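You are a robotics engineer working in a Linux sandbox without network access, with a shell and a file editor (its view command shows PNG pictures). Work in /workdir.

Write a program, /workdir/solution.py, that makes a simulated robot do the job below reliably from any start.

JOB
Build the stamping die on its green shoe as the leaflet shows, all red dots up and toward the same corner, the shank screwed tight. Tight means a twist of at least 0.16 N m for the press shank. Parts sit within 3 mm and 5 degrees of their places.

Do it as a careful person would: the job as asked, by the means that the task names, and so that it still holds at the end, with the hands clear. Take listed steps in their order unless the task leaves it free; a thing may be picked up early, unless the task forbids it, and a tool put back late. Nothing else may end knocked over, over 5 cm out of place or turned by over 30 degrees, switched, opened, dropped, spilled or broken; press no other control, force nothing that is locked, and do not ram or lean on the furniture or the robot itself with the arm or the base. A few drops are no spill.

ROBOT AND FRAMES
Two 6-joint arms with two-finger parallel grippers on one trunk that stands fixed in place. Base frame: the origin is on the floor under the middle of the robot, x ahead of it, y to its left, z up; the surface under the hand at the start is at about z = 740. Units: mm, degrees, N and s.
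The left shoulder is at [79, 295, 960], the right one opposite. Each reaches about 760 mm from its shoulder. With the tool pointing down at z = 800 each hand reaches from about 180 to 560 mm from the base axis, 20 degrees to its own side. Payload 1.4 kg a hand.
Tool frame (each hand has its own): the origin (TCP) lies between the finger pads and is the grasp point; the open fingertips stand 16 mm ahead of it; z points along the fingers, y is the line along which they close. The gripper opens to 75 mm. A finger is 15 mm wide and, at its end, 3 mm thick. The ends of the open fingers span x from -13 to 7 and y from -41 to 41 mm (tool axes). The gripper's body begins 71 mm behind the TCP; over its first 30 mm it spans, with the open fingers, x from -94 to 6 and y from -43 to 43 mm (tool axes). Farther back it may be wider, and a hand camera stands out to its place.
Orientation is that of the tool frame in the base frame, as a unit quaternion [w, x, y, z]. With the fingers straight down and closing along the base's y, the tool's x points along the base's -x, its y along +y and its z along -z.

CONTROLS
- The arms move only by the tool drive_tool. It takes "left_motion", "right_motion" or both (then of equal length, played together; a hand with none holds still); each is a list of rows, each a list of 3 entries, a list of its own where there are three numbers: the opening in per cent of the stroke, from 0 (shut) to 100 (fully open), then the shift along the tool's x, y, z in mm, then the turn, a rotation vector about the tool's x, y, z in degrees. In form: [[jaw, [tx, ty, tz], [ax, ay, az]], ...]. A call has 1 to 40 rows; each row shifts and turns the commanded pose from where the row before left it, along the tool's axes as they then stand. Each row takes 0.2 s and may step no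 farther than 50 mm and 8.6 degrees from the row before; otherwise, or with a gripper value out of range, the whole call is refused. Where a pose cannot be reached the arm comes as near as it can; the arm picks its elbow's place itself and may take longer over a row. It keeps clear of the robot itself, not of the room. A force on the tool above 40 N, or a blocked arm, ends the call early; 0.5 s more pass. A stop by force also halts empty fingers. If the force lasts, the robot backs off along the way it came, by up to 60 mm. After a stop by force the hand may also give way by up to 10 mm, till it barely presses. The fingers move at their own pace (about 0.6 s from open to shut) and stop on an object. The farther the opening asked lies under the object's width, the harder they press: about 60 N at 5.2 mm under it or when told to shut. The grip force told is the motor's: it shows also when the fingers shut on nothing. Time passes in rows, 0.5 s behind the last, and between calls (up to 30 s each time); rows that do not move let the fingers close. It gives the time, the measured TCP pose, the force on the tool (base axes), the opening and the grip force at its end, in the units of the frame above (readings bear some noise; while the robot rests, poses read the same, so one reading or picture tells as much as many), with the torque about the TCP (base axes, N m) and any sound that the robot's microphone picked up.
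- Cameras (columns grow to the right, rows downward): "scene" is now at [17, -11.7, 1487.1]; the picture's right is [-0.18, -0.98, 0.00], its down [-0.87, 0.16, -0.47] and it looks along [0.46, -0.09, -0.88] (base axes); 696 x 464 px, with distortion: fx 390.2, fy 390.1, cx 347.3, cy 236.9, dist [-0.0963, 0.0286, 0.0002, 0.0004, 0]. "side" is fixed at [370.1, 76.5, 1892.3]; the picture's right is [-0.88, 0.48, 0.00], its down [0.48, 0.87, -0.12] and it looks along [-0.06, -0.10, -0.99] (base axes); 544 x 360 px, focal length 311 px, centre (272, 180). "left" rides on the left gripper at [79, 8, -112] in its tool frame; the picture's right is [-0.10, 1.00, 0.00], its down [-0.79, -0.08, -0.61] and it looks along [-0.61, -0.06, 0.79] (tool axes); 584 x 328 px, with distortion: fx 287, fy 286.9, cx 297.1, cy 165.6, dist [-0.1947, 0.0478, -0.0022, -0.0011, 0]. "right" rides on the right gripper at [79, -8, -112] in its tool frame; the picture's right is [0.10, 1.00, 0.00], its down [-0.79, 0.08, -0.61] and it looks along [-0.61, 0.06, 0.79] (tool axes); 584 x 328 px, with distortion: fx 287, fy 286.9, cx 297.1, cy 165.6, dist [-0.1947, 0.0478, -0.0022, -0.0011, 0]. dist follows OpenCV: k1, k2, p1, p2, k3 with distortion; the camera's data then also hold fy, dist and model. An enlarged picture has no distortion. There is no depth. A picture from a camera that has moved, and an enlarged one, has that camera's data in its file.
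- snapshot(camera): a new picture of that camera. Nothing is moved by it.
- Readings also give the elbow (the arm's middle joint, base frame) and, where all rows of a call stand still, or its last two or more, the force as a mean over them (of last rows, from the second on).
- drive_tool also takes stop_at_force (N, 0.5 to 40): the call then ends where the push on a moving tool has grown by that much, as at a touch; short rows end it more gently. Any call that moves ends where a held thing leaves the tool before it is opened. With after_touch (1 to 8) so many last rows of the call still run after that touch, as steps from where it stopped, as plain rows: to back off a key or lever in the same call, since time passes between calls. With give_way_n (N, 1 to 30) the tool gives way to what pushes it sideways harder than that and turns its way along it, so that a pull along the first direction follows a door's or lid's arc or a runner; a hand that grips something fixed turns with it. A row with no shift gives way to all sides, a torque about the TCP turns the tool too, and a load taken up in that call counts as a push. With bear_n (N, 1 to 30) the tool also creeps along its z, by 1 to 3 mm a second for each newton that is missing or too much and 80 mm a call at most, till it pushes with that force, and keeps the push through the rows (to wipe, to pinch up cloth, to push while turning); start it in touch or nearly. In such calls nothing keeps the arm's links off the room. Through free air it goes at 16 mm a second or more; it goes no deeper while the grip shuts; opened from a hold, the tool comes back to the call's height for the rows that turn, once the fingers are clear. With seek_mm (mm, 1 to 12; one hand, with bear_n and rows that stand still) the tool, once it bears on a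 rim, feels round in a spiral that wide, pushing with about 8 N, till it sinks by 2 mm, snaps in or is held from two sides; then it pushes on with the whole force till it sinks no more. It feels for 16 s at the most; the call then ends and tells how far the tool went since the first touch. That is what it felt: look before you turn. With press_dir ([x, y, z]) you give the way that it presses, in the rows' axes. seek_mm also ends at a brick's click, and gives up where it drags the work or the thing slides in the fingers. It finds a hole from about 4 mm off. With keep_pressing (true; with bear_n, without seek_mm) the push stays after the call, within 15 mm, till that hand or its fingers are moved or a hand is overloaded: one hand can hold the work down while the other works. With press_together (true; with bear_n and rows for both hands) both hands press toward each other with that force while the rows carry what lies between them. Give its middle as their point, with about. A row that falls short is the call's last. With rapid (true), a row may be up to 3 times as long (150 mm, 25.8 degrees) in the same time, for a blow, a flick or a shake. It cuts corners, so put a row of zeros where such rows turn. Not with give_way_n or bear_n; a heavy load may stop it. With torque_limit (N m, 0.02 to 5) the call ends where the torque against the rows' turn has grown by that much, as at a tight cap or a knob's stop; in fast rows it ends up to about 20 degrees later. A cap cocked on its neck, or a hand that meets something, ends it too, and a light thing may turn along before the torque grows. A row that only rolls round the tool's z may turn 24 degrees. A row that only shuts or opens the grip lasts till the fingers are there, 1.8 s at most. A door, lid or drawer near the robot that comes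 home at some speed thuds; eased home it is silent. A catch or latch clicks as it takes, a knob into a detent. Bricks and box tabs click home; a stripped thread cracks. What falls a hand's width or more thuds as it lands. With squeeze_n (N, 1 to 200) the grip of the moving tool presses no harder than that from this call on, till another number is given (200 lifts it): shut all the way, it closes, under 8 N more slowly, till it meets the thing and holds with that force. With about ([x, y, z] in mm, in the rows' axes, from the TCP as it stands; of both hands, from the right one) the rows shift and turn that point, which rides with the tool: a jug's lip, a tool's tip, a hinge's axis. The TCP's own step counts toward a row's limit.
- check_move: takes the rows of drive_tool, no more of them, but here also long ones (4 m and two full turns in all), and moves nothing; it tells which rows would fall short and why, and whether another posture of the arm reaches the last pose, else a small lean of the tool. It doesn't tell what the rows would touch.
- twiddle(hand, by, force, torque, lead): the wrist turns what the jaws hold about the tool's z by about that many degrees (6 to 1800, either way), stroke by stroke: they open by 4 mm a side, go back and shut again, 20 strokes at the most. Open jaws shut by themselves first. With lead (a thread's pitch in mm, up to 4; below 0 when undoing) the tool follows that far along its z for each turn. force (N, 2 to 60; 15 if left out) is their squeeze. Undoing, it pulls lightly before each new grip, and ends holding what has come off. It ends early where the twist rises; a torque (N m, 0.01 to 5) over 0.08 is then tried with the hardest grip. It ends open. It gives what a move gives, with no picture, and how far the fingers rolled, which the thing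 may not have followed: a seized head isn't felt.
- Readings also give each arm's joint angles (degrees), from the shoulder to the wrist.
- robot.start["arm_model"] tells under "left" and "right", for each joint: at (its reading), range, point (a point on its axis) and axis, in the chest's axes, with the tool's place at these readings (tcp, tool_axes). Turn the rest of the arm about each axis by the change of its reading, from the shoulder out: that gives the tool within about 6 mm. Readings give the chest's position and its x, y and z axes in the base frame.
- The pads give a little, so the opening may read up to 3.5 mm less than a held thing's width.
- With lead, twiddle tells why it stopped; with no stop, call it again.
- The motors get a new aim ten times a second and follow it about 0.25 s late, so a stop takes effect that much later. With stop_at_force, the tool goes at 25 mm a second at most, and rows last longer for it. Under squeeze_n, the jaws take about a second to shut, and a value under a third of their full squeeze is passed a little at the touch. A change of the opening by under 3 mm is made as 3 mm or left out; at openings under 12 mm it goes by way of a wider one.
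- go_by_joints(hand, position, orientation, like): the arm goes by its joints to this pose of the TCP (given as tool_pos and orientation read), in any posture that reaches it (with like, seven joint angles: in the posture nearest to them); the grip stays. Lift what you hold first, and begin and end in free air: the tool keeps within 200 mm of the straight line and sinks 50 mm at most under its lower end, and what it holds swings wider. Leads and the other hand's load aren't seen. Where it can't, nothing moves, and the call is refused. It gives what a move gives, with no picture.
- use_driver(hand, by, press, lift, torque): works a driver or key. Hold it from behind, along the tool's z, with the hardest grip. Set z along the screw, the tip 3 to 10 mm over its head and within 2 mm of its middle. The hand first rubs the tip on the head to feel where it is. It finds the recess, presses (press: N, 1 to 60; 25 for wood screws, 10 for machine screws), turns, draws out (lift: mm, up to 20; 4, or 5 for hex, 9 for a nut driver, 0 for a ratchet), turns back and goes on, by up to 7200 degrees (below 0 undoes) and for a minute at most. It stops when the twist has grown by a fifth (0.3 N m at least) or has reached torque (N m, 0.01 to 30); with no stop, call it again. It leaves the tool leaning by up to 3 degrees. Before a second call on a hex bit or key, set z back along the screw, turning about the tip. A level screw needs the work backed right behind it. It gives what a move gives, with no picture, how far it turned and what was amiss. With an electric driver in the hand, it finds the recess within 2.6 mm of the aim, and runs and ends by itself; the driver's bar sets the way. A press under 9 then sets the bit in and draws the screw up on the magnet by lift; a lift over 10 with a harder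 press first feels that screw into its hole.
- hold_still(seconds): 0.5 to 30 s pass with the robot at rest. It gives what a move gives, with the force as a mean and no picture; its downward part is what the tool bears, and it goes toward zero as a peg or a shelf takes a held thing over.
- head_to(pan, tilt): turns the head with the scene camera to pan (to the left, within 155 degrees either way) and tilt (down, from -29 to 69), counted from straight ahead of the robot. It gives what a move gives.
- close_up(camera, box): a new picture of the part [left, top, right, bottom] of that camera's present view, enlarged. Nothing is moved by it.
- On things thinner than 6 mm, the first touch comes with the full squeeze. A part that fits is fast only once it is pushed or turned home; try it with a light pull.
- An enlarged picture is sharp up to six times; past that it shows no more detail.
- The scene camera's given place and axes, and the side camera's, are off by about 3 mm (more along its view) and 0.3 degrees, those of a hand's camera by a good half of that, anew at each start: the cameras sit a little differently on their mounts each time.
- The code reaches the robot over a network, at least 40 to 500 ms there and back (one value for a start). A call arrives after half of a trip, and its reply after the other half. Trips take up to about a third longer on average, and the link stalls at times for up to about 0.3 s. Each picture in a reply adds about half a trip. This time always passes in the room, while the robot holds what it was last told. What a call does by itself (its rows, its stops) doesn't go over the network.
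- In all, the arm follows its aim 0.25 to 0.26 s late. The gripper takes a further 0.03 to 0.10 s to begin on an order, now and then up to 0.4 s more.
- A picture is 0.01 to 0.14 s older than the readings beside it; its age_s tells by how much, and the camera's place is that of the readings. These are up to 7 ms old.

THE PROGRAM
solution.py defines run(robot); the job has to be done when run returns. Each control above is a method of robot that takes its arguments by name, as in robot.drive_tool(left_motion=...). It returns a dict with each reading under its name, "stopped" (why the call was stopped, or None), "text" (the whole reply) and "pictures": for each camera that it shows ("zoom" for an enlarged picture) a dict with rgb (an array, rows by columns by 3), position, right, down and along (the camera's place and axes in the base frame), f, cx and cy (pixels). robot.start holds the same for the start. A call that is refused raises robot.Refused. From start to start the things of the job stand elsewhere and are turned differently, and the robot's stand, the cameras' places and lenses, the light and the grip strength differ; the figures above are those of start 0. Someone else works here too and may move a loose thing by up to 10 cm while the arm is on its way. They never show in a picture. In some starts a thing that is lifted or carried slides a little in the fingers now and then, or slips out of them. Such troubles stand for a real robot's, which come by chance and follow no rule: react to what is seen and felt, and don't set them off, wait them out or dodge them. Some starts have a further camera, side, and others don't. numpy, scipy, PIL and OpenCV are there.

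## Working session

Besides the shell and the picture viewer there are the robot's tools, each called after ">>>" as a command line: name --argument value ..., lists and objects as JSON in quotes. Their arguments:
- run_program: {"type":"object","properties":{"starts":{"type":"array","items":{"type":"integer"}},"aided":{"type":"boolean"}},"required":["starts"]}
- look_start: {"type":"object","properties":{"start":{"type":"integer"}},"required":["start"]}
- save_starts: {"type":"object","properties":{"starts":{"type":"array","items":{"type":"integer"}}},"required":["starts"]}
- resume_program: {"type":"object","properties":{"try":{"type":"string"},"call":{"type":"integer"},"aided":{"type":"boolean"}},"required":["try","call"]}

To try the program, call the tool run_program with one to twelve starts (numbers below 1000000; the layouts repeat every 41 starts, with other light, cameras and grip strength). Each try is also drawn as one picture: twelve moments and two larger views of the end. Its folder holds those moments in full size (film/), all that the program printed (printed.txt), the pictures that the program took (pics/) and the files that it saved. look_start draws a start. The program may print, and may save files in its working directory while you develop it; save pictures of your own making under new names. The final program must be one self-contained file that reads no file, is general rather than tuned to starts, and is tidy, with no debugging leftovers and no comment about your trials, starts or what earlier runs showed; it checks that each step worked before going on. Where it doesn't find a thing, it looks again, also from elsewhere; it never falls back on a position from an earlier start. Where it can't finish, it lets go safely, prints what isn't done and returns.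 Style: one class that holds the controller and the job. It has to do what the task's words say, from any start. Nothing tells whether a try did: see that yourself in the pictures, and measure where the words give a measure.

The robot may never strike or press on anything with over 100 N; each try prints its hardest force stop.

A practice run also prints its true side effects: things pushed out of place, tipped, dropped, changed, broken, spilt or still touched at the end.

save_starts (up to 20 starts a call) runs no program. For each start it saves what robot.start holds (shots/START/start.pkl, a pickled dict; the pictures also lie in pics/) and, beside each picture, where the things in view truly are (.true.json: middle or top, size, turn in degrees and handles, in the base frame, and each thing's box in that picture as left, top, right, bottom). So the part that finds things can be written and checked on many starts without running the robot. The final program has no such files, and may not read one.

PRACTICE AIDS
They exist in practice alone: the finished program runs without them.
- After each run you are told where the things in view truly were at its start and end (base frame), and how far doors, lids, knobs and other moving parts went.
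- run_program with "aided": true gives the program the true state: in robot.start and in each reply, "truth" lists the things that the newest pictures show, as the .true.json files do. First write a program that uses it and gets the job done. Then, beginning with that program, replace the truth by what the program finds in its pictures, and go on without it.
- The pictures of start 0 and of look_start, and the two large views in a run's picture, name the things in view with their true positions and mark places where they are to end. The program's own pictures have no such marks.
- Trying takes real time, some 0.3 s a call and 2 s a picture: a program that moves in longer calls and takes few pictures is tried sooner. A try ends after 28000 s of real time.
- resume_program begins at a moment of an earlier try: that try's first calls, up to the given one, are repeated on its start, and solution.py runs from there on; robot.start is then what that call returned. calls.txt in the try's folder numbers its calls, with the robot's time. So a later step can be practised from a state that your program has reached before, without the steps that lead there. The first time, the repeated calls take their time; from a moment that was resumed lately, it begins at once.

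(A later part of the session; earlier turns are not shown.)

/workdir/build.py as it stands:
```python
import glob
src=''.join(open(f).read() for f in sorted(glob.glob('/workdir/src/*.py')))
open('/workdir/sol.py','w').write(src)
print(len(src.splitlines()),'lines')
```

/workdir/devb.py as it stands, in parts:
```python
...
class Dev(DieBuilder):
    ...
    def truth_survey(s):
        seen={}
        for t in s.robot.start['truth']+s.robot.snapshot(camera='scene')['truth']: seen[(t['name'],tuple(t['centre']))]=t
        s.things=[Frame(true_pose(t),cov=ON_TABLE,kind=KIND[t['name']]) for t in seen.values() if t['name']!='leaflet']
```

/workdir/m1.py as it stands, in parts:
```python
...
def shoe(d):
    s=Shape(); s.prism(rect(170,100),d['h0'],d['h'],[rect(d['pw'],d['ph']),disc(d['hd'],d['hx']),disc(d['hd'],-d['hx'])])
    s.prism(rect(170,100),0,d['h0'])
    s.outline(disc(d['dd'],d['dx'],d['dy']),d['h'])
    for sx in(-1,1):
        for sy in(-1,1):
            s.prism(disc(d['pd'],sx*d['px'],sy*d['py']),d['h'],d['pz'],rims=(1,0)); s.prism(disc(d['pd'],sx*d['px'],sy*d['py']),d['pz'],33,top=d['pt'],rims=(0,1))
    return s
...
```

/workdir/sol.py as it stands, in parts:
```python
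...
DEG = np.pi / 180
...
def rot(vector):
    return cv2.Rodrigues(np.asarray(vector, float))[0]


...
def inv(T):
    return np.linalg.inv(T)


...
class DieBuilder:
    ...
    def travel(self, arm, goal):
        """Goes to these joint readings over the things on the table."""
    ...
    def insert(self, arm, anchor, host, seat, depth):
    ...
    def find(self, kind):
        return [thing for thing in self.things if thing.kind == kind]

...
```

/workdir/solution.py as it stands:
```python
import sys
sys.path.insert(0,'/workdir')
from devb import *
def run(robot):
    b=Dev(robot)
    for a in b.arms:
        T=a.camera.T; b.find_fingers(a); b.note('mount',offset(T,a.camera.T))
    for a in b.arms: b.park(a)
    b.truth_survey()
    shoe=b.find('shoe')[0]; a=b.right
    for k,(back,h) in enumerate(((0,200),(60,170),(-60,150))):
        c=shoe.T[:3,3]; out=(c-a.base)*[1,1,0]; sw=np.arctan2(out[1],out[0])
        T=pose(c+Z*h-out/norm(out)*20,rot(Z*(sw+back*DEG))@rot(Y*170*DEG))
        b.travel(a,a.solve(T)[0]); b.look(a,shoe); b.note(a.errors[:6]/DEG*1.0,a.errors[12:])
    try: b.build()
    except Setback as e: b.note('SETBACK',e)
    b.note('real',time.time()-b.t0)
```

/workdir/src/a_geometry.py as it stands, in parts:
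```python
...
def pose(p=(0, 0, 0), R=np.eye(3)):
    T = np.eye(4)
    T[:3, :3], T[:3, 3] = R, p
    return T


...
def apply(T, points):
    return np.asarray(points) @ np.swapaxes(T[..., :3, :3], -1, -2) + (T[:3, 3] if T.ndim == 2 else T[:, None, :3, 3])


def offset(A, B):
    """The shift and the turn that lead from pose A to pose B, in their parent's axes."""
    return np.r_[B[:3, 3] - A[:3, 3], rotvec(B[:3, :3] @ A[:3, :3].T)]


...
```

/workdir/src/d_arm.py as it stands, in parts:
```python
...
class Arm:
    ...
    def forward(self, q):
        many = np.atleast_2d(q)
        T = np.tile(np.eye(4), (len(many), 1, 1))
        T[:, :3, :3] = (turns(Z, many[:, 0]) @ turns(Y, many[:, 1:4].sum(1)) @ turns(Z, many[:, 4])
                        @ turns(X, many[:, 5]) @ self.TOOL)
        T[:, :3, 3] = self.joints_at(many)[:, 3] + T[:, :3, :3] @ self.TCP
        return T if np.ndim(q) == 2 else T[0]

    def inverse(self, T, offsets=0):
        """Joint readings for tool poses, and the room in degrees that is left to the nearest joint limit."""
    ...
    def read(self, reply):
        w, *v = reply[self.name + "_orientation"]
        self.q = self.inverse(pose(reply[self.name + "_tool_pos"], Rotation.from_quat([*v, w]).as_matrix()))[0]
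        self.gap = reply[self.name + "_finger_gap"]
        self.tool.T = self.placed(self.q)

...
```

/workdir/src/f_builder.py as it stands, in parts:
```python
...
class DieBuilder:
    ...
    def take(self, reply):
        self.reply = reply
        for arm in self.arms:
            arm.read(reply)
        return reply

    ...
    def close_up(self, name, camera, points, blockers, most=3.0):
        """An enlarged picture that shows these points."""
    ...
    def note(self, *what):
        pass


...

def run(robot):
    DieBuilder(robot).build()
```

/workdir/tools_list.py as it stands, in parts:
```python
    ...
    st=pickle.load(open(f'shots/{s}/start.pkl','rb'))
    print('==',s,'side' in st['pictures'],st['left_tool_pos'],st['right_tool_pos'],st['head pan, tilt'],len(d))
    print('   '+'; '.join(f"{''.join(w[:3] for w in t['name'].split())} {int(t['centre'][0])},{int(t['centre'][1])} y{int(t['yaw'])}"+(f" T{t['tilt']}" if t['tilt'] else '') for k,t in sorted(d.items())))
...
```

>>> run_program --starts '[7,10,6]' --aided true

```text
start 7: the program crashed; ended at 0 s after 1 calls; force stops 0; side effects: none; picture: runs/007_start7/film.png
truly, at the start (base frame, mm): die shoe middle [353.0, -205.0, 756.0], turned -87.0 degrees; die insert middle [246.0, -172.0, 750.0], turned 166.0 degrees; guide pillar middle [495.0, -390.0, 802.0], turned -92.0 degrees; strip guide middle [450.0, -130.0, 747.0], turned -64.0 degrees; die spring middle [340.0, -643.0, 756.0], turned -123.0 degrees; guide pillar middle [494.0, -440.0, 802.0], turned -92.0 degrees; strip guide middle [218.0, -76.0, 747.0], turned -177.0 degrees; die spring middle [380.0, -329.0, 756.0], turned -9.0 degrees; stripper plate middle [247.0, 102.0, 744.0], turned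 101.0 degrees; punch plate middle [361.0, 111.0, 746.0], turned -89.0 degrees; round punch middle [492.0, -490.0, 775.0], turned -92.0 degrees; square punch middle [502.0, -239.0, 769.0], turned -53.0 degrees; top plate middle [472.0, 17.0, 749.0], turned -105.0 degrees; press shank middle [317.0, -352.0, 753.0], turned -84.0 degrees; tool block middle [493.0, -465.0, 755.0], turned -92.0 degrees; shank rest middle [330.0, -540.0, 745.0], turned -90.0 degrees
truly, at the end (base frame, mm): die shoe middle [353.0, -205.0, 756.0], turned -87.0 degrees; die insert middle [246.0, -172.0, 750.0], turned 166.0 degrees; guide pillar middle [495.0, -390.0, 802.0], turned -92.0 degrees; strip guide middle [450.0, -130.0, 747.0], turned -64.0 degrees; die spring middle [340.0, -643.0, 756.0], turned -123.0 degrees; guide pillar middle [494.0, -440.0, 802.0], turned -92.0 degrees; strip guide middle [218.0, -76.0, 747.0], turned -177.0 degrees; die spring middle [380.0, -329.0, 756.0], turned -9.0 degrees; stripper plate middle [247.0, 102.0, 744.0], turned 101.0 degrees; punch plate middle [361.0, 111.0, 746.0], turned -89.0 degrees; round punch middle [492.0, -490.0, 775.0], turned -92.0 degrees; square punch middle [502.0, -239.0, 769.0], turned -53.0 degrees; top plate middle [472.0, 17.0, 749.0], turned -105.0 degrees; press shank middle [317.0, -352.0, 753.0], turned -84.0 degrees; tool block middle [493.0, -465.0, 755.0], turned -92.0 degrees; shank rest middle [330.0, -540.0, 745.0], turned -90.0 degrees
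Traceback (most recent call last):
  File "solution.py", line 7, in run
    T=a.camera.T; b.find_fingers(a); b.note('mount',offset(T,a.camera.T))
                  ~~~~~~~~~~~~~~^^^
  File "/workdir/sol.py", line 816, in find_fingers
    view = self.hand_view(arm, apply(arm.tool.T, list(itertools.product((-40, 8), (-50, 50), (-30, 20)))))
  File "/workdir/sol.py", line 812, in hand_view
    return self.close_up(arm.name, arm.camera, points, [arm.fingers, *self.things])
           ~~~~~~~~~~~~~^^^^^^^^^^^^^^^^^^^^^^^^^^^^^^^^^^^^^^^^^^^^^^^^^^^^^^^^^^^
  File "/workdir/sol.py", line 807, in close_up
    picture = self.take(self.robot.close_up(camera=name, box=box))["pictures"]["zoom"]
              ~~~~~~~~~^^^^^^^^^^^^^^^^^^^^^^^^^^^^^^^^^^^^^^^^^^^
  File "/workdir/sol.py", line 697, in take
    arm.read(reply)
    ~~~~~~~~^^^^^^^
  File "/workdir/sol.py", line 548, in read
    w, *v = reply[self.name + "_orientation"]
            ~~~~~^^^^^^^^^^^^^^^^^^^^^^^^^^^^
KeyError: 'right_orientation'

start 10: the program crashed; ended at 0 s after 1 calls; force stops 0; side effects: none; picture: runs/007_start10/film.png
truly, at the start (base frame, mm): die shoe middle [387.0, -126.0, 756.0], turned -75.0 degrees; die insert middle [259.0, -221.0, 750.0], turned -174.0 degrees; guide pillar middle [506.0, -324.0, 802.0], turned -90.0 degrees; strip guide middle [502.0, -111.0, 747.0], turned 49.0 degrees; die spring middle [432.0, -286.0, 756.0], turned 64.0 degrees; guide pillar middle [506.0, -374.0, 802.0], turned -90.0 degrees; strip guide middle [387.0, 12.0, 747.0], turned 160.0 degrees; die spring middle [263.0, -343.0, 756.0], turned -23.0 degrees; stripper plate middle [293.0, 174.0, 744.0], turned -62.0 degrees; punch plate middle [417.0, 131.0, 746.0], turned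 77.0 degrees; round punch middle [506.0, -424.0, 775.0], turned -90.0 degrees; square punch middle [517.0, -196.0, 769.0], turned 84.0 degrees; top plate middle [542.0, 75.0, 749.0], turned 90.0 degrees; press shank middle [350.0, -310.0, 753.0], turned 91.0 degrees; shank rest middle [380.0, -440.0, 745.0], turned -90.0 degrees; tool block middle [506.0, -399.0, 755.0], turned -90.0 degrees
truly, at the end (base frame, mm): die shoe middle [387.0, -126.0, 756.0], turned -75.0 degrees; die insert middle [259.0, -221.0, 750.0], turned -174.0 degrees; guide pillar middle [506.0, -324.0, 802.0], turned -90.0 degrees; strip guide middle [502.0, -111.0, 747.0], turned 49.0 degrees; die spring middle [432.0, -286.0, 756.0], turned 64.0 degrees; guide pillar middle [506.0, -374.0, 802.0], turned -90.0 degrees; strip guide middle [387.0, 12.0, 747.0], turned 160.0 degrees; die spring middle [263.0, -343.0, 756.0], turned -23.0 degrees; stripper plate middle [293.0, 174.0, 744.0], turned -62.0 degrees; punch plate middle [417.0, 131.0, 746.0], turned 77.0 degrees; round punch middle [506.0, -424.0, 775.0], turned -90.0 degrees; square punch middle [517.0, -196.0, 769.0], turned 84.0 degrees; top plate middle [542.0, 75.0, 749.0], turned 90.0 degrees; press shank middle [350.0, -310.0, 753.0], turned 91.0 degrees; shank rest middle [380.0, -440.0, 745.0], turned -90.0 degrees; tool block middle [506.0, -399.0, 755.0], turned -90.0 degrees
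Traceback (most recent call last):
  File "solution.py", line 7, in run
    T=a.camera.T; b.find_fingers(a); b.note('mount',offset(T,a.camera.T))
                  ~~~~~~~~~~~~~~^^^
  File "/workdir/sol.py", line 816, in find_fingers
    view = self.hand_view(arm, apply(arm.tool.T, list(itertools.product((-40, 8), (-50, 50), (-30, 20)))))
  File "/workdir/sol.py", line 812, in hand_view
    return self.close_up(arm.name, arm.camera, points, [arm.fingers, *self.things])
           ~~~~~~~~~~~~~^^^^^^^^^^^^^^^^^^^^^^^^^^^^^^^^^^^^^^^^^^^^^^^^^^^^^^^^^^^
  File "/workdir/sol.py", line 807, in close_up
    picture = self.take(self.robot.close_up(camera=name, box=box))["pictures"]["zoom"]
              ~~~~~~~~~^^^^^^^^^^^^^^^^^^^^^^^^^^^^^^^^^^^^^^^^^^^
  File "/workdir/sol.py", line 697, in take
    arm.read(reply)
    ~~~~~~~~^^^^^^^
  File "/workdir/sol.py", line 548, in read
    w, *v = reply[self.name + "_orientation"]
            ~~~~~^^^^^^^^^^^^^^^^^^^^^^^^^^^^
KeyError: 'right_orientation'

start 6: the program crashed; ended at 0 s after 1 calls; force stops 0; side effects: none; picture: runs/007_start6/film.png
truly, at the start (base frame, mm): die shoe middle [429.0, -268.0, 756.0], turned 171.0 degrees; die insert middle [265.0, -420.0, 750.0], turned -165.0 degrees; guide pillar middle [425.0, -482.0, 802.0], turned -92.0 degrees; strip guide middle [282.0, -186.0, 747.0], turned 176.0 degrees; die spring middle [257.0, -244.0, 756.0], turned 101.0 degrees; guide pillar middle [424.0, -532.0, 802.0], turned -92.0 degrees; strip guide middle [194.0, -46.0, 747.0], turned 70.0 degrees; die spring middle [560.0, -559.0, 756.0], turned -74.0 degrees; stripper plate middle [266.0, 57.0, 744.0], turned -92.0 degrees; punch plate middle [405.0, 158.0, 746.0], turned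 -131.0 degrees; round punch middle [423.0, -582.0, 775.0], turned -92.0 degrees; square punch middle [217.0, -527.0, 769.0], turned 153.0 degrees; top plate middle [481.0, -82.0, 749.0], turned 65.0 degrees; press shank middle [424.0, -397.0, 753.0], turned 40.0 degrees; tool block middle [423.0, -557.0, 755.0], turned -92.0 degrees; shank rest middle [330.0, -590.0, 745.0], turned -90.0 degrees
truly, at the end (base frame, mm): die shoe middle [429.0, -268.0, 756.0], turned 171.0 degrees; die insert middle [265.0, -420.0, 750.0], turned -165.0 degrees; guide pillar middle [425.0, -482.0, 802.0], turned -92.0 degrees; strip guide middle [282.0, -186.0, 747.0], turned 176.0 degrees; die spring middle [257.0, -244.0, 756.0], turned 101.0 degrees; guide pillar middle [424.0, -532.0, 802.0], turned -92.0 degrees; strip guide middle [194.0, -46.0, 747.0], turned 70.0 degrees; die spring middle [560.0, -559.0, 756.0], turned -74.0 degrees; stripper plate middle [266.0, 57.0, 744.0], turned -92.0 degrees; punch plate middle [405.0, 158.0, 746.0], turned -131.0 degrees; round punch middle [423.0, -582.0, 775.0], turned -92.0 degrees; square punch middle [217.0, -527.0, 769.0], turned 153.0 degrees; top plate middle [481.0, -82.0, 749.0], turned 65.0 degrees; press shank middle [424.0, -397.0, 753.0], turned 40.0 degrees; tool block middle [423.0, -557.0, 755.0], turned -92.0 degrees; shank rest middle [330.0, -590.0, 745.0], turned -90.0 degrees
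Traceback (most recent call last):
  File "solution.py", line 7, in run
    T=a.camera.T; b.find_fingers(a); b.note('mount',offset(T,a.camera.T))
                  ~~~~~~~~~~~~~~^^^
  File "/workdir/sol.py", line 816, in find_fingers
    view = self.hand_view(arm, apply(arm.tool.T, list(itertools.product((-40, 8), (-50, 50), (-30, 20)))))
  File "/workdir/sol.py", line 812, in hand_view
    return self.close_up(arm.name, arm.camera, points, [arm.fingers, *self.things])
           ~~~~~~~~~~~~~^^^^^^^^^^^^^^^^^^^^^^^^^^^^^^^^^^^^^^^^^^^^^^^^^^^^^^^^^^^
  File "/workdir/sol.py", line 807, in close_up
    picture = self.take(self.robot.close_up(camera=name, box=box))["pictures"]["zoom"]
              ~~~~~~~~~^^^^^^^^^^^^^^^^^^^^^^^^^^^^^^^^^^^^^^^^^^^
  File "/workdir/sol.py", line 697, in take
    arm.read(reply)
    ~~~~~~~~^^^^^^^
  File "/workdir/sol.py", line 548, in read
    w, *v = reply[self.name + "_orientation"]
            ~~~~~^^^^^^^^^^^^^^^^^^^^^^^^^^^^
KeyError: 'right_orientation'
```

```bash
cd /workdir && python3 - <<'E'
s=open('src/f_builder.py').read()
s=s.replace('''self.take(self.robot.close_up(camera=name, box=box))["pictures"]["zoom"]''','''self.robot.close_up(camera=name, box=box)["pictures"]["zoom"]''')
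open('src/f_builder.py','w').write(s)
s=open('solution.py').read()
s=s.replace("def run(robot):\n    b=Dev(robot)\n","def run(robot):\n    b=Dev(robot)\n    try: go(b)\n    except Exception: b.note(traceback.format_exc()); print('EXC')\ndef go(b):\n")
open('solution.py','w').write(s)
E
python3 build.py; cat runs/005_start0/pics/$(ls runs/005_start0/pics | grep zoom.json | head -1)
```

```text
984 lines
{"position": [17.0, -11.7, 1487.1], "right": [-0.1822, -0.9833, 0.0], "down": [-0.8697, 0.1612, -0.4665], "along": [0.4587, -0.085, -0.8845], "f": 997.7, "cx": 231.1, "cy": 420.3, "age_s": 0.034}
```

>>> run_program --starts '[7]' --aided true

```text
start 7: the program ran to its end; ended at 101 s after 83 calls; force stops 0; side effects: none; picture: runs/008_start7/film.png
truly, at the start (base frame, mm): die shoe middle [353.0, -205.0, 756.0], turned -87.0 degrees; die insert middle [246.0, -172.0, 750.0], turned 166.0 degrees; guide pillar middle [495.0, -390.0, 802.0], turned -92.0 degrees; strip guide middle [450.0, -130.0, 747.0], turned -64.0 degrees; die spring middle [340.0, -643.0, 756.0], turned -123.0 degrees; guide pillar middle [494.0, -440.0, 802.0], turned -92.0 degrees; strip guide middle [218.0, -76.0, 747.0], turned -177.0 degrees; die spring middle [380.0, -329.0, 756.0], turned -9.0 degrees; stripper plate middle [247.0, 102.0, 744.0], turned 101.0 degrees; punch plate middle [361.0, 111.0, 746.0], turned -89.0 degrees; round punch middle [492.0, -490.0, 775.0], turned -92.0 degrees; square punch middle [502.0, -239.0, 769.0], turned -53.0 degrees; top plate middle [472.0, 17.0, 749.0], turned -105.0 degrees; press shank middle [317.0, -352.0, 753.0], turned -84.0 degrees; tool block middle [493.0, -465.0, 755.0], turned -92.0 degrees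; shank rest middle [330.0, -540.0, 745.0], turned -90.0 degrees
truly, at the end (base frame, mm): die shoe middle [353.0, -205.0, 756.0], turned -87.0 degrees; die insert middle [353.0, -206.0, 764.0], turned -87.0 degrees; guide pillar middle [495.0, -390.0, 802.0], turned -92.0 degrees; strip guide middle [324.0, -207.0, 771.0], turned -87.0 degrees; die spring middle [340.0, -643.0, 756.0], turned -123.0 degrees; guide pillar middle [494.0, -440.0, 802.0], turned -92.0 degrees; strip guide middle [218.0, -76.0, 747.0], turned -177.0 degrees; die spring middle [380.0, -329.0, 756.0], turned -9.0 degrees; stripper plate middle [247.0, 102.0, 744.0], turned 101.0 degrees; punch plate middle [361.0, 111.0, 746.0], turned -89.0 degrees; round punch middle [492.0, -490.0, 775.0], turned -92.0 degrees; square punch middle [502.0, -239.0, 769.0], turned -53.0 degrees; top plate middle [472.0, 17.0, 749.0], turned -105.0 degrees; press shank middle [317.0, -352.0, 753.0], turned -84.0 degrees
```

```bash
cd /workdir && cat runs/008_start7/log.txt | cut -c1-190
```

```text
   0.0 mount [1.86 -0.85 -1.68 | 0.01 0.00 -0.01]
   0.0 mount [2.64 -0.95 -1.26 | -0.00 0.00 0.00]
   4.4    . r 16 miss [0.27 0.17 -0.01 | -0.11 -0.04 -0.21] F [0.2, -0.9, 0.5] gap 75.10 0.10 
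   9.0    . l 20 miss [0.47 -0.27 0.39 | -0.12 0.21 0.22] F [0.9, 0.0, 1.3] gap 75.10 0.00 
  13.6    . r 18 miss [-0.57 -0.44 0.90 | 0.27 0.18 -0.26] F [1.1, -0.2, -0.4] gap 75.10 0.00 
  13.6   look 1 shoe [0.75 1.  ] f 245 rel [4.11 -1.93 -0.43 | -2.09 -1.35 1.16]
  13.6 [0.05 0.86 0.11 | 74.53 -36.37 -26.57] [3.19 0.00 4.13 | -0.06 0.04 0.00]
  17.2    . r 12 miss [0.17 -0.44 -1.22 | -0.29 -0.11 0.33] F [0.2, -0.1, 1.2] gap 75.10 0.10 
  17.2   look 2 shoe [0.86 1.  ] f 501 rel [0.92 1.70 0.32 | -0.25 -0.13 -0.04]
  17.2 [0.14 0.97 0.06 | 81.44 -40.58 -10.12] [4.59 -0.53 4.71 | -0.06 0.05 0.01]
  22.4    . r 21 miss [-1.02 0.47 0.99 | 0.07 0.15 -0.06] F [0.0, 0.2, 0.1] gap 75.10 0.00 
  22.4   look 3 shoe [0.82 1.  ] f 455 rel [-0.93 -0.70 -0.95 | -0.16 0.83 0.39]
  22.4 [0.30 1.09 -0.04 | 85.02 -23.83 -3.40] [4.52 -2.23 3.76 | 0.05 -0.03 0.02]
  22.4 plan insert 1.02
  26.1    . r 12 miss [3.16 -0.53 0.09 | -0.07 -0.07 0.04] F [-1.6, -0.7, 0.7] gap 75.10 0.00 
  26.1   look 4 insert [0.83 1.  ] f 425 rel [-7.44 -1.02 -0.04 | 0.05 -0.06 0.45]
  28.1    . r 5 miss [-0.86 -0.07 -0.07 | 0.13 -0.28 0.21] F [-0.5, -0.2, 0.6] gap 52.20 0.00 
  28.1   look 5 insert [0.82 1.  ] f 415 rel [-0.72 0.68 0.48 | -0.05 0.08 0.17]
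  29.6    . r 3 miss [-0.59 -0.06 -0.21 | 0.13 -0.02 -0.08] F [-0.4, 0.2, 0.1] gap 52.20 0.10 
  29.6   look 6 insert [0.79 1.  ] f 406 rel [-0.05 -0.22 0.21 | -0.17 0.01 0.13]
  31.1    . r 1 miss [-0.78 0.13 -0.59 | 0.03 0.11 -0.06] F [0.5, 0.6, 3.4] gap 39.60 58.20 
  33.1    . r 7 miss [3.25 -0.06 -3.45 | 0.01 -1.05 0.22] F [0.3, 0.1, -3.5] gap 39.60 58.00 
  37.8    . r 20 miss [-4.01 3.11 0.42 | 1.17 1.37 -0.53] F [-0.1, -0.3, -2.2] gap 39.60 58.50 
  37.8   look 7 shoe [0.88 0.8 ] f 284 rel [-0.08 2.87 0.51 | 0.03 -0.36 -0.58] held [-0.05 -0.08 0.51 | 0.38 0.73 0.14]
  39.7    . r 4 miss [-0.39 0.50 -1.97 | -0.05 0.07 -0.13] F [1.2, 0.0, -2.7] gap 39.60 57.70 
  39.7   look 8 shoe [0.89 0.81] f 262 rel [-0.75 -0.19 0.09 | -0.04 -0.05 0.22] held [-0.07 -0.21 0.16 | 0.57 0.42 0.10]
  39.7 servo [-0.46 1.23 9.95 | -0.50 -0.49 0.13]
  40.9    . r 1 miss [-0.46 -0.74 -0.42 | -0.56 -0.08 -0.00] F [-0.5, -0.2, -3.6] gap 39.60 57.60 
  40.9   look 9 shoe [0.9  0.78] f 264 rel [-1.17 0.06 -0.26 | 0.03 0.04 0.06] held [1.30 -0.11 -0.97 | 0.26 1.38 0.13]
  40.9 servo [-0.21 -0.85 12.60 | -1.89 -0.45 0.02]
  42.1    . r 1 miss [0.67 0.16 1.28 | 0.18 -0.11 0.25] F [1.4, 1.3, -3.4] gap 39.60 58.20 
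  42.1   look 10 shoe [0.9  0.79] f 270 rel [0.43 -0.40 -0.07 | -0.13 -0.07 0.13] held [-1.57 0.13 1.26 | -0.04 -1.70 0.00]
  42.1 servo [0.08 1.01 11.65 | 1.80 0.13 0.32]
  43.3    . r 1 miss [-0.19 1.19 0.28 | 0.21 -0.22 -0.08] F [-0.1, -1.4, -2.5] gap 39.60 58.50 
  43.3   look 11 shoe [0.9  0.78] f 269 rel [1.38 0.88 0.36 | 0.12 0.11 -0.33] held [1.03 0.02 -0.91 | -0.29 0.66 0.16]
  43.3 servo [0.92 -0.76 13.76 | -0.35 -0.13 -0.62]
  44.6    . r 1 miss [0.75 -1.37 0.21 | -0.09 0.21 -0.02] F [-0.8, 0.3, -3.1] gap 39.60 58.10 
  44.6   look 12 shoe [0.89 0.78] f 266 rel [-0.67 -0.25 0.41 | 0.04 -0.07 0.14] held [0.05 -0.06 -0.02 | 0.11 0.29 -0.08]
  44.6 servo [0.45 -0.82 12.65 | -0.44 0.06 0.23]
  45.8    . r 1 miss [-0.17 -0.59 -0.18 | -0.03 0.29 0.03] F [0.3, 0.6, -3.1] gap 39.60 58.10 
  45.8   look 13 shoe [0.9  0.79] f 267 rel [-0.73 -0.22 -0.46 | -0.02 0.04 0.13] held [-1.00 0.04 0.70 | -0.09 -0.91 -0.20]
  45.8 servo [-0.67 0.94 10.46 | 0.92 0.49 0.31]
  47.6    . r 4 miss [0.50 -0.23 0.03 | -0.16 -0.33 0.05] F [0.9, -0.9, -1.9] gap 39.60 58.10 
  47.6   look 14 shoe [0.89 0.82] f 262 rel [0.03 -0.05 0.30 | -0.04 0.02 0.03] held [1.04 -0.12 -0.63 | 0.24 1.45 0.13]
  47.6 entered [0.10 -0.26 7.19 | -0.67 -0.12 0.34]
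  49.5    . r 4 miss [0.48 -0.63 2.87 | -0.41 -0.53 0.31] F [0.5, 1.9, 1.7] gap 39.60 58.20 
  49.5   look 15 shoe [0.89 0.86] f 255 rel [-0.14 -0.12 0.41 | 0.01 -0.09 0.00] held [-0.78 0.12 0.51 | -0.15 -0.97 -0.03]
  49.5 down [0.48 -0.10 1.13 | 0.47 -0.35 0.28]
  52.2    . r 1 miss [0.49 0.05 3.26 | -0.33 -0.61 0.31] F [0.5, -0.8, -0.4] gap 47.70 0.10 
  54.0    . r 6 miss [-0.66 -2.74 -2.08 | -0.49 0.15 -0.09] F [0.0, -0.4, -0.6] gap 47.70 0.10 
  54.0   look 16 shoe [0.88 1.  ] f 290 rel [0.09 -0.13 -0.83 | 0.02 -0.05 -0.07]
  54.0 left [0.61 -0.38 -0.16 | -1.09 -0.91 0.17]
  54.0 plan guide 0.60
  59.0    . r 18 miss [0.78 -0.34 1.28 | -0.16 0.15 -0.10] F [-0.5, 0.3, 1.2] gap 74.70 0.10 
  59.0   look 17 guide [0.91 1.  ] f 742 rel [-0.27 -1.65 2.07 | 0.80 -0.03 0.99]
  61.2    . r 6 miss [0.14 -0.47 0.62 | 0.03 0.17 0.41] F [0.1, -0.2, 0.3] gap 74.70 0.00 
  61.2   look 18 guide [0.87 1.  ] f 764 rel [0.42 0.36 -0.20 | 0.26 0.09 -0.11]
  62.9    . r 4 miss [-0.42 0.80 -1.20 | 0.03 -0.07 -0.29] F [-2.0, -0.5, 0.9] gap 74.70 0.00 
  62.9   look 19 guide [0.83 1.  ] f 736 rel [-0.56 -0.10 -0.27 | 0.07 0.05 -0.06]
  64.1    . r 1 miss [-0.40 -0.17 -1.41 | -0.01 -0.14 0.01] F [1.6, 0.5, -0.7] gap 74.70 0.00 
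  64.1   look 20 guide [0.81 1.  ] f 755 rel [0.05 0.79 -0.47 | 0.22 0.06 -0.04]
  65.3    . r 1 miss [-0.03 0.24 0.12 | -0.16 0.03 -0.03] F [-0.6, -0.1, -1.2] gap 74.70 0.10 
  65.3   look 21 guide [0.85 1.  ] f 758 rel [-0.22 -0.35 -0.08 | -0.01 0.04 0.01]
  67.2    . r 1 miss [0.45 0.25 -0.16 | 0.01 -0.16 -0.03] F [0.9, 0.8, -0.2] gap 67.30 57.70 
  69.3    . r 7 miss [0.01 0.22 -1.09 | -0.00 -0.00 0.00] F [0.2, -1.1, -1.0] gap 67.30 58.00 
  72.1    . r 11 miss [-0.13 -1.07 2.38 | 0.14 0.04 0.21] F [-0.4, 0.9, -0.6] gap 67.30 58.00 
  72.1   look 22 shoe [0.85 0.88] f 389 rel [-1.35 3.53 1.35 | 0.87 0.65 0.11] held [-0.08 0.06 0.35 | 0.05 2.91 0.05]
  74.4    . r 5 miss [1.17 0.55 0.19 | -0.17 0.35 -0.26] F [1.0, -0.3, 0.1] gap 67.30 58.10 
  74.4   look 23 shoe [0.87 0.92] f 363 rel [1.31 -0.14 -0.89 | 0.12 0.03 -0.39] held [-0.28 0.10 0.37 | 0.07 -0.60 0.08]
  74.4 servo [1.29 -0.70 10.94 | -0.18 -0.36 -0.73]
  75.7    . r 1 miss [0.35 -0.24 -0.75 | -0.07 -0.24 -0.38] F [-0.7, -1.2, -1.4] gap 67.30 57.70 
  75.7   look 24 shoe [0.88 0.91] f 366 rel [-0.09 0.27 0.70 | 0.06 0.01 0.14] held [-0.06 0.07 0.12 | 0.07 -0.00 0.05]
  75.7 servo [0.79 -0.10 11.83 | -0.13 -0.31 -0.29]
  77.0    . r 1 miss [-0.02 -0.34 -0.22 | -0.14 -0.07 0.05] F [-0.5, -0.7, -1.1] gap 67.30 57.50 
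  77.0   look 25 shoe [0.88 0.88] f 369 rel [-0.12 0.00 -0.01 | 0.03 0.05 -0.12] held [0.34 -0.21 -0.58 | -0.05 0.07 -0.14]
  77.0 servo [-0.33 -0.48 12.34 | -0.05 -0.03 0.07]
  78.2    . r 1 miss [0.76 0.04 0.65 | -0.05 -0.03 0.07] F [-1.1, -0.1, -0.8] gap 67.30 58.20 
  78.2   look 26 shoe [0.88 0.9 ] f 366 rel [0.15 0.07 -0.39 | -0.02 0.04 0.03] held [-0.26 0.22 0.44 | 0.22 0.04 0.23]
  78.2 servo [1.11 0.12 11.83 | -0.22 0.02 -0.14]
  79.5    . r 1 miss [-1.18 -0.15 -1.04 | 0.24 0.38 0.09] F [0.1, -0.2, -1.6] gap 67.30 57.50 
  79.5   look 27 shoe [0.88 0.9 ] f 370 rel [-0.71 -0.56 0.17 | -0.04 0.01 0.27] held [0.24 -0.08 -0.37 | 0.02 0.26 -0.06]
  79.5 servo [-2.18 0.55 11.48 | 0.21 0.68 0.42]
  80.7    . r 1 miss [-0.14 0.73 0.25 | -0.01 -0.02 0.08] F [0.1, 0.9, -2.1] gap 67.30 57.90 
  80.7   look 28 shoe [0.88 0.89] f 368 rel [0.16 -0.15 -0.05 | -0.10 0.05 -0.03] held [-0.07 -0.00 0.08 | 0.06 -0.31 0.11]
  80.7 servo [-0.24 0.59 12.13 | -0.01 -0.22 -0.06]
  82.8    . r 5 miss [0.72 0.48 1.88 | 0.12 -0.23 0.00] F [-0.6, 0.5, -0.6] gap 67.30 58.60 
  82.8   look 29 shoe [0.87 0.91] f 357 rel [0.13 0.35 0.49 | 0.03 -0.05 -0.01] held [-0.03 -0.11 0.12 | -0.11 0.04 -0.06]
  82.8 entered [0.98 0.88 8.25 | 0.16 -0.44 -0.01]
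  84.3    . r 1 miss [0.92 0.49 1.48 | 0.12 -0.23 0.00] F [-0.9, 0.1, -0.1] gap 75.10 0.20 
  86.2    . r 6 miss [-1.89 -0.52 -0.15 | -0.00 0.12 0.11] F [0.5, 1.0, -1.1] gap 75.10 0.10 
  86.2   look 30 shoe [0.85 1.  ] f 416 rel [0.07 0.07 -0.67 | -0.05 -0.05 -0.13]
  86.2 left [0.73 0.01 -0.67 | 0.13 0.46 0.16]
  86.2 plan guide 0.98
  92.4    . r 27 miss [5.24 10.94 38.36 | -0.07 -0.26 -0.33] F [-0.2, 0.2, 0.5] gap 75.10 0.10 
  92.4   look 31 guide [0.85 1.  ] f 783 rel [-3.68 0.40 0.13 | -0.36 -0.00 0.77]
  93.7    . r 9 miss [8.97 10.43 58.72 | 0.21 -0.16 0.43] F [-1.1, -0.9, 0.2] gap 75.10 0.10 
  93.7   look 32 guide [0.85 1.  ] f 782 rel [-0.24 -0.15 0.44 | -0.04 -0.01 0.02]
  95.1    . r 10 miss [9.20 10.59 73.79 | 0.25 -0.15 0.44] F [-0.4, 0.1, 0.6] gap 75.10 0.00 
  95.1   look 33 guide [0.85 1.  ] f 788 rel [-0.11 0.12 0.14 | -0.06 -0.03 -0.01]
  96.5    . r 10 miss [9.41 10.48 73.93 | 0.31 -0.11 0.44] F [0.3, -1.0, 0.0] gap 75.10 0.00 
  96.5   look 34 guide [0.85 1.  ] f 788 rel [0.00 0.03 0.05 | -0.01 -0.01 -0.03]
  97.8    . r 10 miss [9.41 10.55 73.98 | 0.32 -0.10 0.40] F [-0.3, -1.0, 0.2] gap 75.10 0.10 
  97.8   look 35 guide [0.85 1.  ] f 788 rel [-0.02 0.08 -0.06 | -0.00 0.01 0.01]
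  99.2    . r 10 miss [9.44 10.48 73.92 | 0.33 -0.11 0.42] F [-0.4, -0.3, -0.2] gap 75.10 0.00 
 100.6    . r 1 miss [10.49 10.09 73.78 | 0.49 -0.07 0.74] F [0.0, -0.4, 0.0] gap 0.00 44.60 
 100.6 SETBACK the fingers missed the guide
 100.6 real 89.76
```

```bash
cd /workdir && cat mont.py; python3 -c "
import cv2,numpy as np
ims=[cv2.imread(f'runs/008_start7/look{n:03d}.jpg') for n in (9,10,24,27)]
cv2.imwrite('v/a.png',np.vstack([np.hstack(ims[:2]),np.hstack(ims[2:])]))"; grep -n "" runs/008_start7/calls.txt | sed -n '68,72p'
```

```text
import numpy as np
from PIL import Image
def mont(ims,name,n=2):
    H=max(i.shape[0] for i in ims);W=max(i.shape[1] for i in ims)
    M=np.zeros((H*((len(ims)+n-1)//n),W*n,3),np.uint8)
    for k,im in enumerate(ims): M[k//n*H:k//n*H+im.shape[0],k%n*W:k%n*W+im.shape[1]]=im
    Image.fromarray(M).save(name)
68:68 83.0 s close_up
69:69 84.3 s drive_tool
70:70 86.2 s drive_tool
71:71 86.3 s close_up
72:72 92.4 s drive_tool
```

View /workdir/v/a.png

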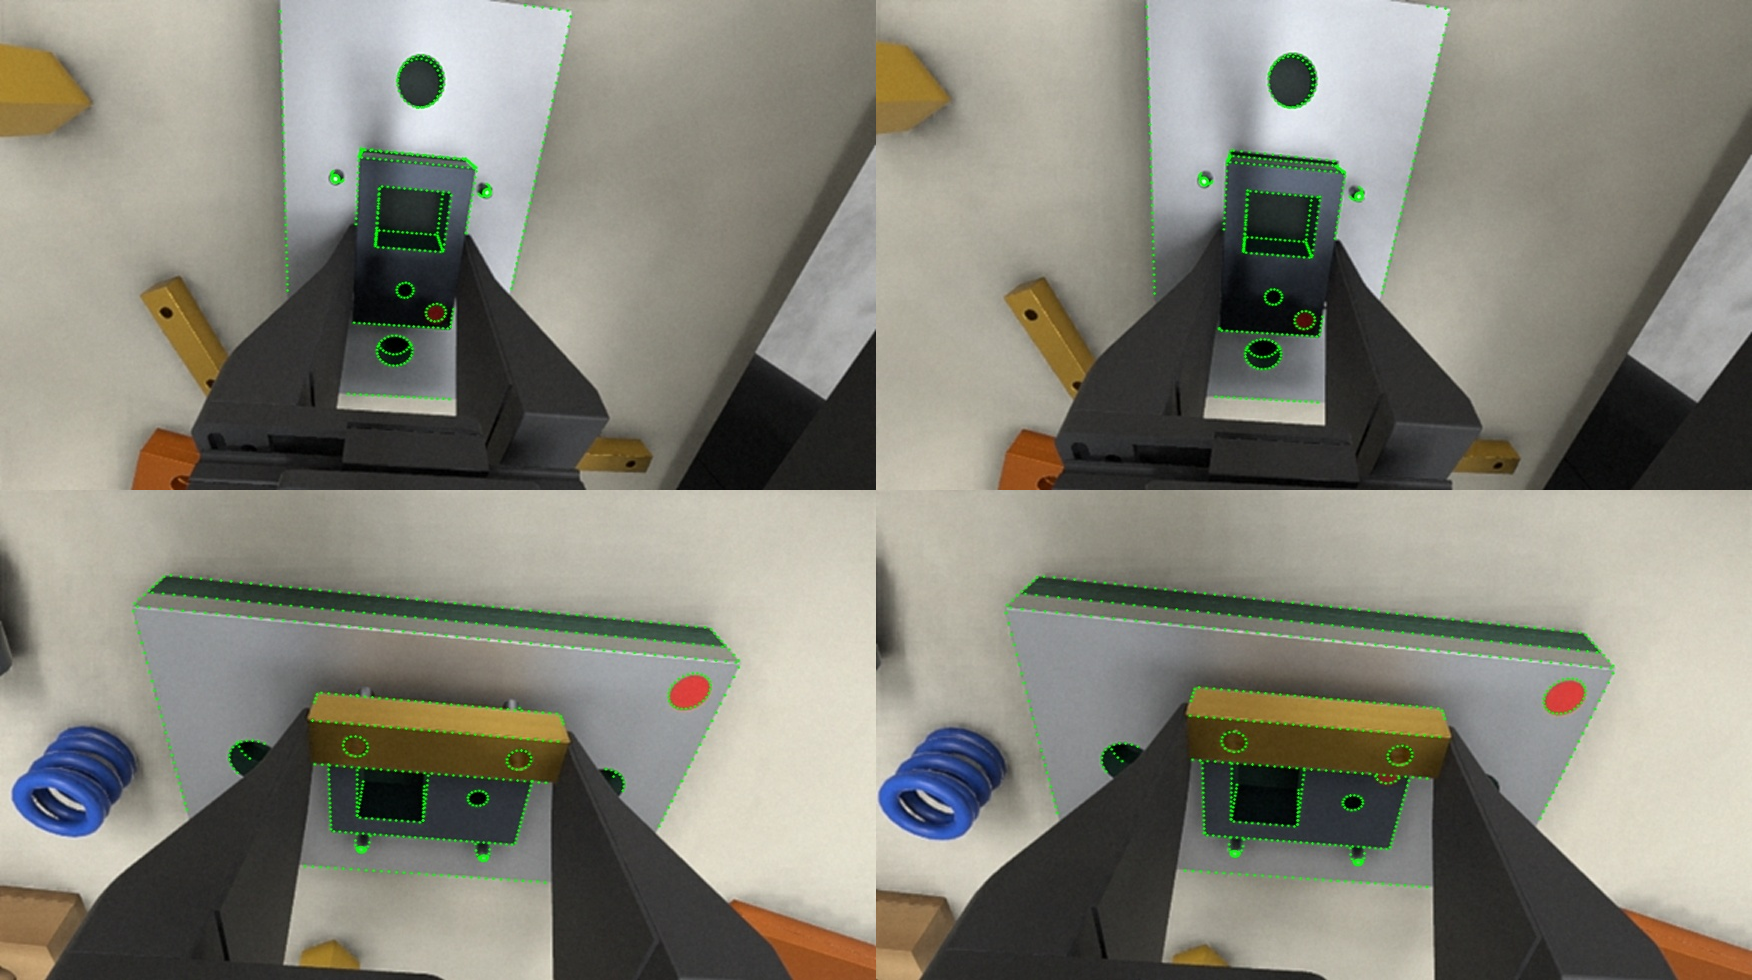

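```bash
cd /workdir && cat > solution.py <<'E'
import sys
sys.path.insert(0,'/workdir')
from devb import *
def run(robot):
    b=Dev(robot)
    try: go(b)
    except Exception: b.note(traceback.format_exc()); print('EXC')
def go(b):
    a=b.right; R=b.robot
    b.truth_survey(); shoe=b.find('shoe')[0]
    D=rot(Y*np.pi)
    P=lambda: np.array(b.reply['right_tool_pos'])
    def raw(rows,**o):
        b.take(R.drive_tool(right_motion=[[a.jaw/.75,[float(v) for v in np.array(r[:3])*[-1,1,-1]],[0,0,0]] for r in rows],**o))
    b.travel(a,a.inverse(pose((400,-250,900),D))[0]); p0=P()
    def series(name,steps,pre=[],post=[]):
        out=[]
        for s in steps: raw(pre+[s]+post); out.append(P()-p0)
        b.note(name,'\n',np.array(out).T)
    O=np.zeros(3)
    series('zero',[O]*4)
    for ax,n in zip((X,Y,Z),'xyz'):
        series(n,[ax*.5]*6+[ax*-.5]*6)
    series('x settle',[X*.5]*4+[X*-.5]*4,post=[O]*3)
    series('x updown',[X*.5]*4+[X*-.5]*4,pre=[Z*6,Z*0],post=[Z*-3,Z*-2,Z*-1])
    series('y updown',[Y*.5]*4+[Y*-.5]*4,pre=[Z*6,Z*0],post=[Z*-3,Z*-2,Z*-1])
    e=np.array([1,1,1.])
    dither=np.diff(np.outer([0,3,-2.4,1.8,-1.2,.7,-.3,0],e),axis=0)
    series('x dither',[X*.5]*4+[X*-.5]*4,post=list(dither))
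    series('y dither',[Y*.5]*4+[Y*-.5]*4,post=list(dither))
    # keep-out
    def check(T):
        A=a.forward(a.q); s=offset(np.eye(4),inv(A)@T)
        r=R.check_move(right_motion=[[100,list(s[:3]),list(s[3:]/DEG)]]); return r
    r=check(pose((200,-100,760),D)); b.note({k:v for k,v in r.items() if k not in('pictures','truth')})
    r=check(pose((400,-100,760),D)); b.note({k:v for k,v in r.items() if k not in('pictures','truth')})
    # stiffness on the shoe
    a.jaw=0; b.things=[]
    c=apply(shoe.T,[45,40,24]); b.travel(a,a.inverse(pose(c+Z*60,D))[0])
    raw([Z*-5]*14,stop_at_force=6); b.note(b.reply['text'].replace('\n',' ; ')[:900]); p0=P(); out=[]
    for s in [O,O]+[Z*-1.5]*6+[Z*1.5]*8:
        raw([s,O,O]); out.append([*(P()-p0),*b.reply['right_wrist_force']])
    b.note('\n',np.array(out).T)
    raw([Z*20])
E
```

```text
(no output)
```

>>> run_program --starts '[7,49]' --aided true

```text
start 7: the program ran to its end; ended at 140 s after 103 calls; force stops 0; side effects: none; picture: runs/009_start7/film.png
truly, at the start (base frame, mm): die shoe middle [353.0, -205.0, 756.0], turned -87.0 degrees; die insert middle [246.0, -172.0, 750.0], turned 166.0 degrees; guide pillar middle [495.0, -390.0, 802.0], turned -92.0 degrees; strip guide middle [450.0, -130.0, 747.0], turned -64.0 degrees; die spring middle [340.0, -643.0, 756.0], turned -123.0 degrees; guide pillar middle [494.0, -440.0, 802.0], turned -92.0 degrees; strip guide middle [218.0, -76.0, 747.0], turned -177.0 degrees; die spring middle [380.0, -329.0, 756.0], turned -9.0 degrees; stripper plate middle [247.0, 102.0, 744.0], turned 101.0 degrees; punch plate middle [361.0, 111.0, 746.0], turned -89.0 degrees; round punch middle [492.0, -490.0, 775.0], turned -92.0 degrees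; square punch middle [502.0, -239.0, 769.0], turned -53.0 degrees; top plate middle [472.0, 17.0, 749.0], turned -105.0 degrees; press shank middle [317.0, -352.0, 753.0], turned -84.0 degrees; tool block middle [493.0, -465.0, 755.0], turned -92.0 degrees; shank rest middle [330.0, -540.0, 745.0], turned -90.0 degrees
truly, at the end (base frame, mm): die shoe middle [353.0, -205.0, 756.0], turned -87.0 degrees; die insert middle [246.0, -172.0, 750.0], turned 166.0 degrees; guide pillar middle [495.0, -390.0, 802.0], turned -92.0 degrees; strip guide middle [450.0, -130.0, 747.0], turned -64.0 degrees; die spring middle [340.0, -643.0, 756.0], turned -123.0 degrees; guide pillar middle [494.0, -440.0, 802.0], turned -92.0 degrees; strip guide middle [218.0, -76.0, 747.0], turned -177.0 degrees; die spring middle [380.0, -329.0, 756.0], turned -9.0 degrees; stripper plate middle [247.0, 102.0, 744.0], turned 101.0 degrees; punch plate middle [361.0, 111.0, 746.0], turned -89.0 degrees; round punch middle [492.0, -490.0, 775.0], turned -92.0 degrees; square punch middle [502.0, -239.0, 769.0], turned -53.0 degrees; top plate middle [472.0, 17.0, 749.0], turned -105.0 degrees; press shank middle [317.0, -352.0, 753.0], turned -84.0 degrees; tool block middle [493.0, -465.0, 755.0], turned -92.0 degrees; shank rest middle [330.0, -540.0, 745.0], turned -90.0 degrees

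start 49: the program ran to its end; ended at 135 s after 103 calls; force stops 0; side effects: none; picture: runs/009_start49/film.png
truly, at the start (base frame, mm): die shoe middle [428.0, -135.0, 756.0], turned -42.0 degrees; die insert middle [239.0, -4.0, 750.0], turned 60.0 degrees; guide pillar middle [460.0, -371.0, 802.0], turned -89.0 degrees; strip guide middle [259.0, -165.0, 747.0], turned -88.0 degrees; die spring middle [342.0, -260.0, 756.0], turned -86.0 degrees; guide pillar middle [461.0, -421.0, 802.0], turned -89.0 degrees; strip guide middle [267.0, -255.0, 747.0], turned -89.0 degrees; die spring middle [393.0, -420.0, 756.0], turned 154.0 degrees; stripper plate middle [288.0, 133.0, 744.0], turned 139.0 degrees; punch plate middle [410.0, 150.0, 746.0], turned -90.0 degrees; round punch middle [462.0, -471.0, 775.0], turned -89.0 degrees; square punch middle [547.0, -455.0, 769.0], turned 1.0 degrees; top plate middle [539.0, 184.0, 749.0], turned -70.0 degrees; press shank middle [579.0, -225.0, 753.0], turned 129.0 degrees; tool block middle [461.0, -446.0, 755.0], turned -89.0 degrees; shank rest middle [380.0, -490.0, 745.0], turned -90.0 degrees
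truly, at the end (base frame, mm): die shoe middle [428.0, -135.0, 756.0], turned -42.0 degrees; die insert middle [239.0, -4.0, 750.0], turned 60.0 degrees; guide pillar middle [460.0, -371.0, 802.0], turned -89.0 degrees; strip guide middle [259.0, -165.0, 747.0], turned -88.0 degrees; die spring middle [342.0, -260.0, 756.0], turned -86.0 degrees; guide pillar middle [461.0, -421.0, 802.0], turned -89.0 degrees; strip guide middle [267.0, -255.0, 747.0], turned -89.0 degrees; die spring middle [393.0, -420.0, 756.0], turned 154.0 degrees; stripper plate middle [288.0, 133.0, 744.0], turned 139.0 degrees; punch plate middle [410.0, 150.0, 746.0], turned -90.0 degrees; round punch middle [462.0, -471.0, 775.0], turned -89.0 degrees; square punch middle [547.0, -455.0, 769.0], turned 1.0 degrees; top plate middle [539.0, 184.0, 749.0], turned -70.0 degrees; press shank middle [579.0, -225.0, 753.0], turned 129.0 degrees; leaflet middle [743.0, -92.0, 873.0], turned -96.0 degrees; tool block middle [461.0, -446.0, 755.0], turned -89.0 degrees
```

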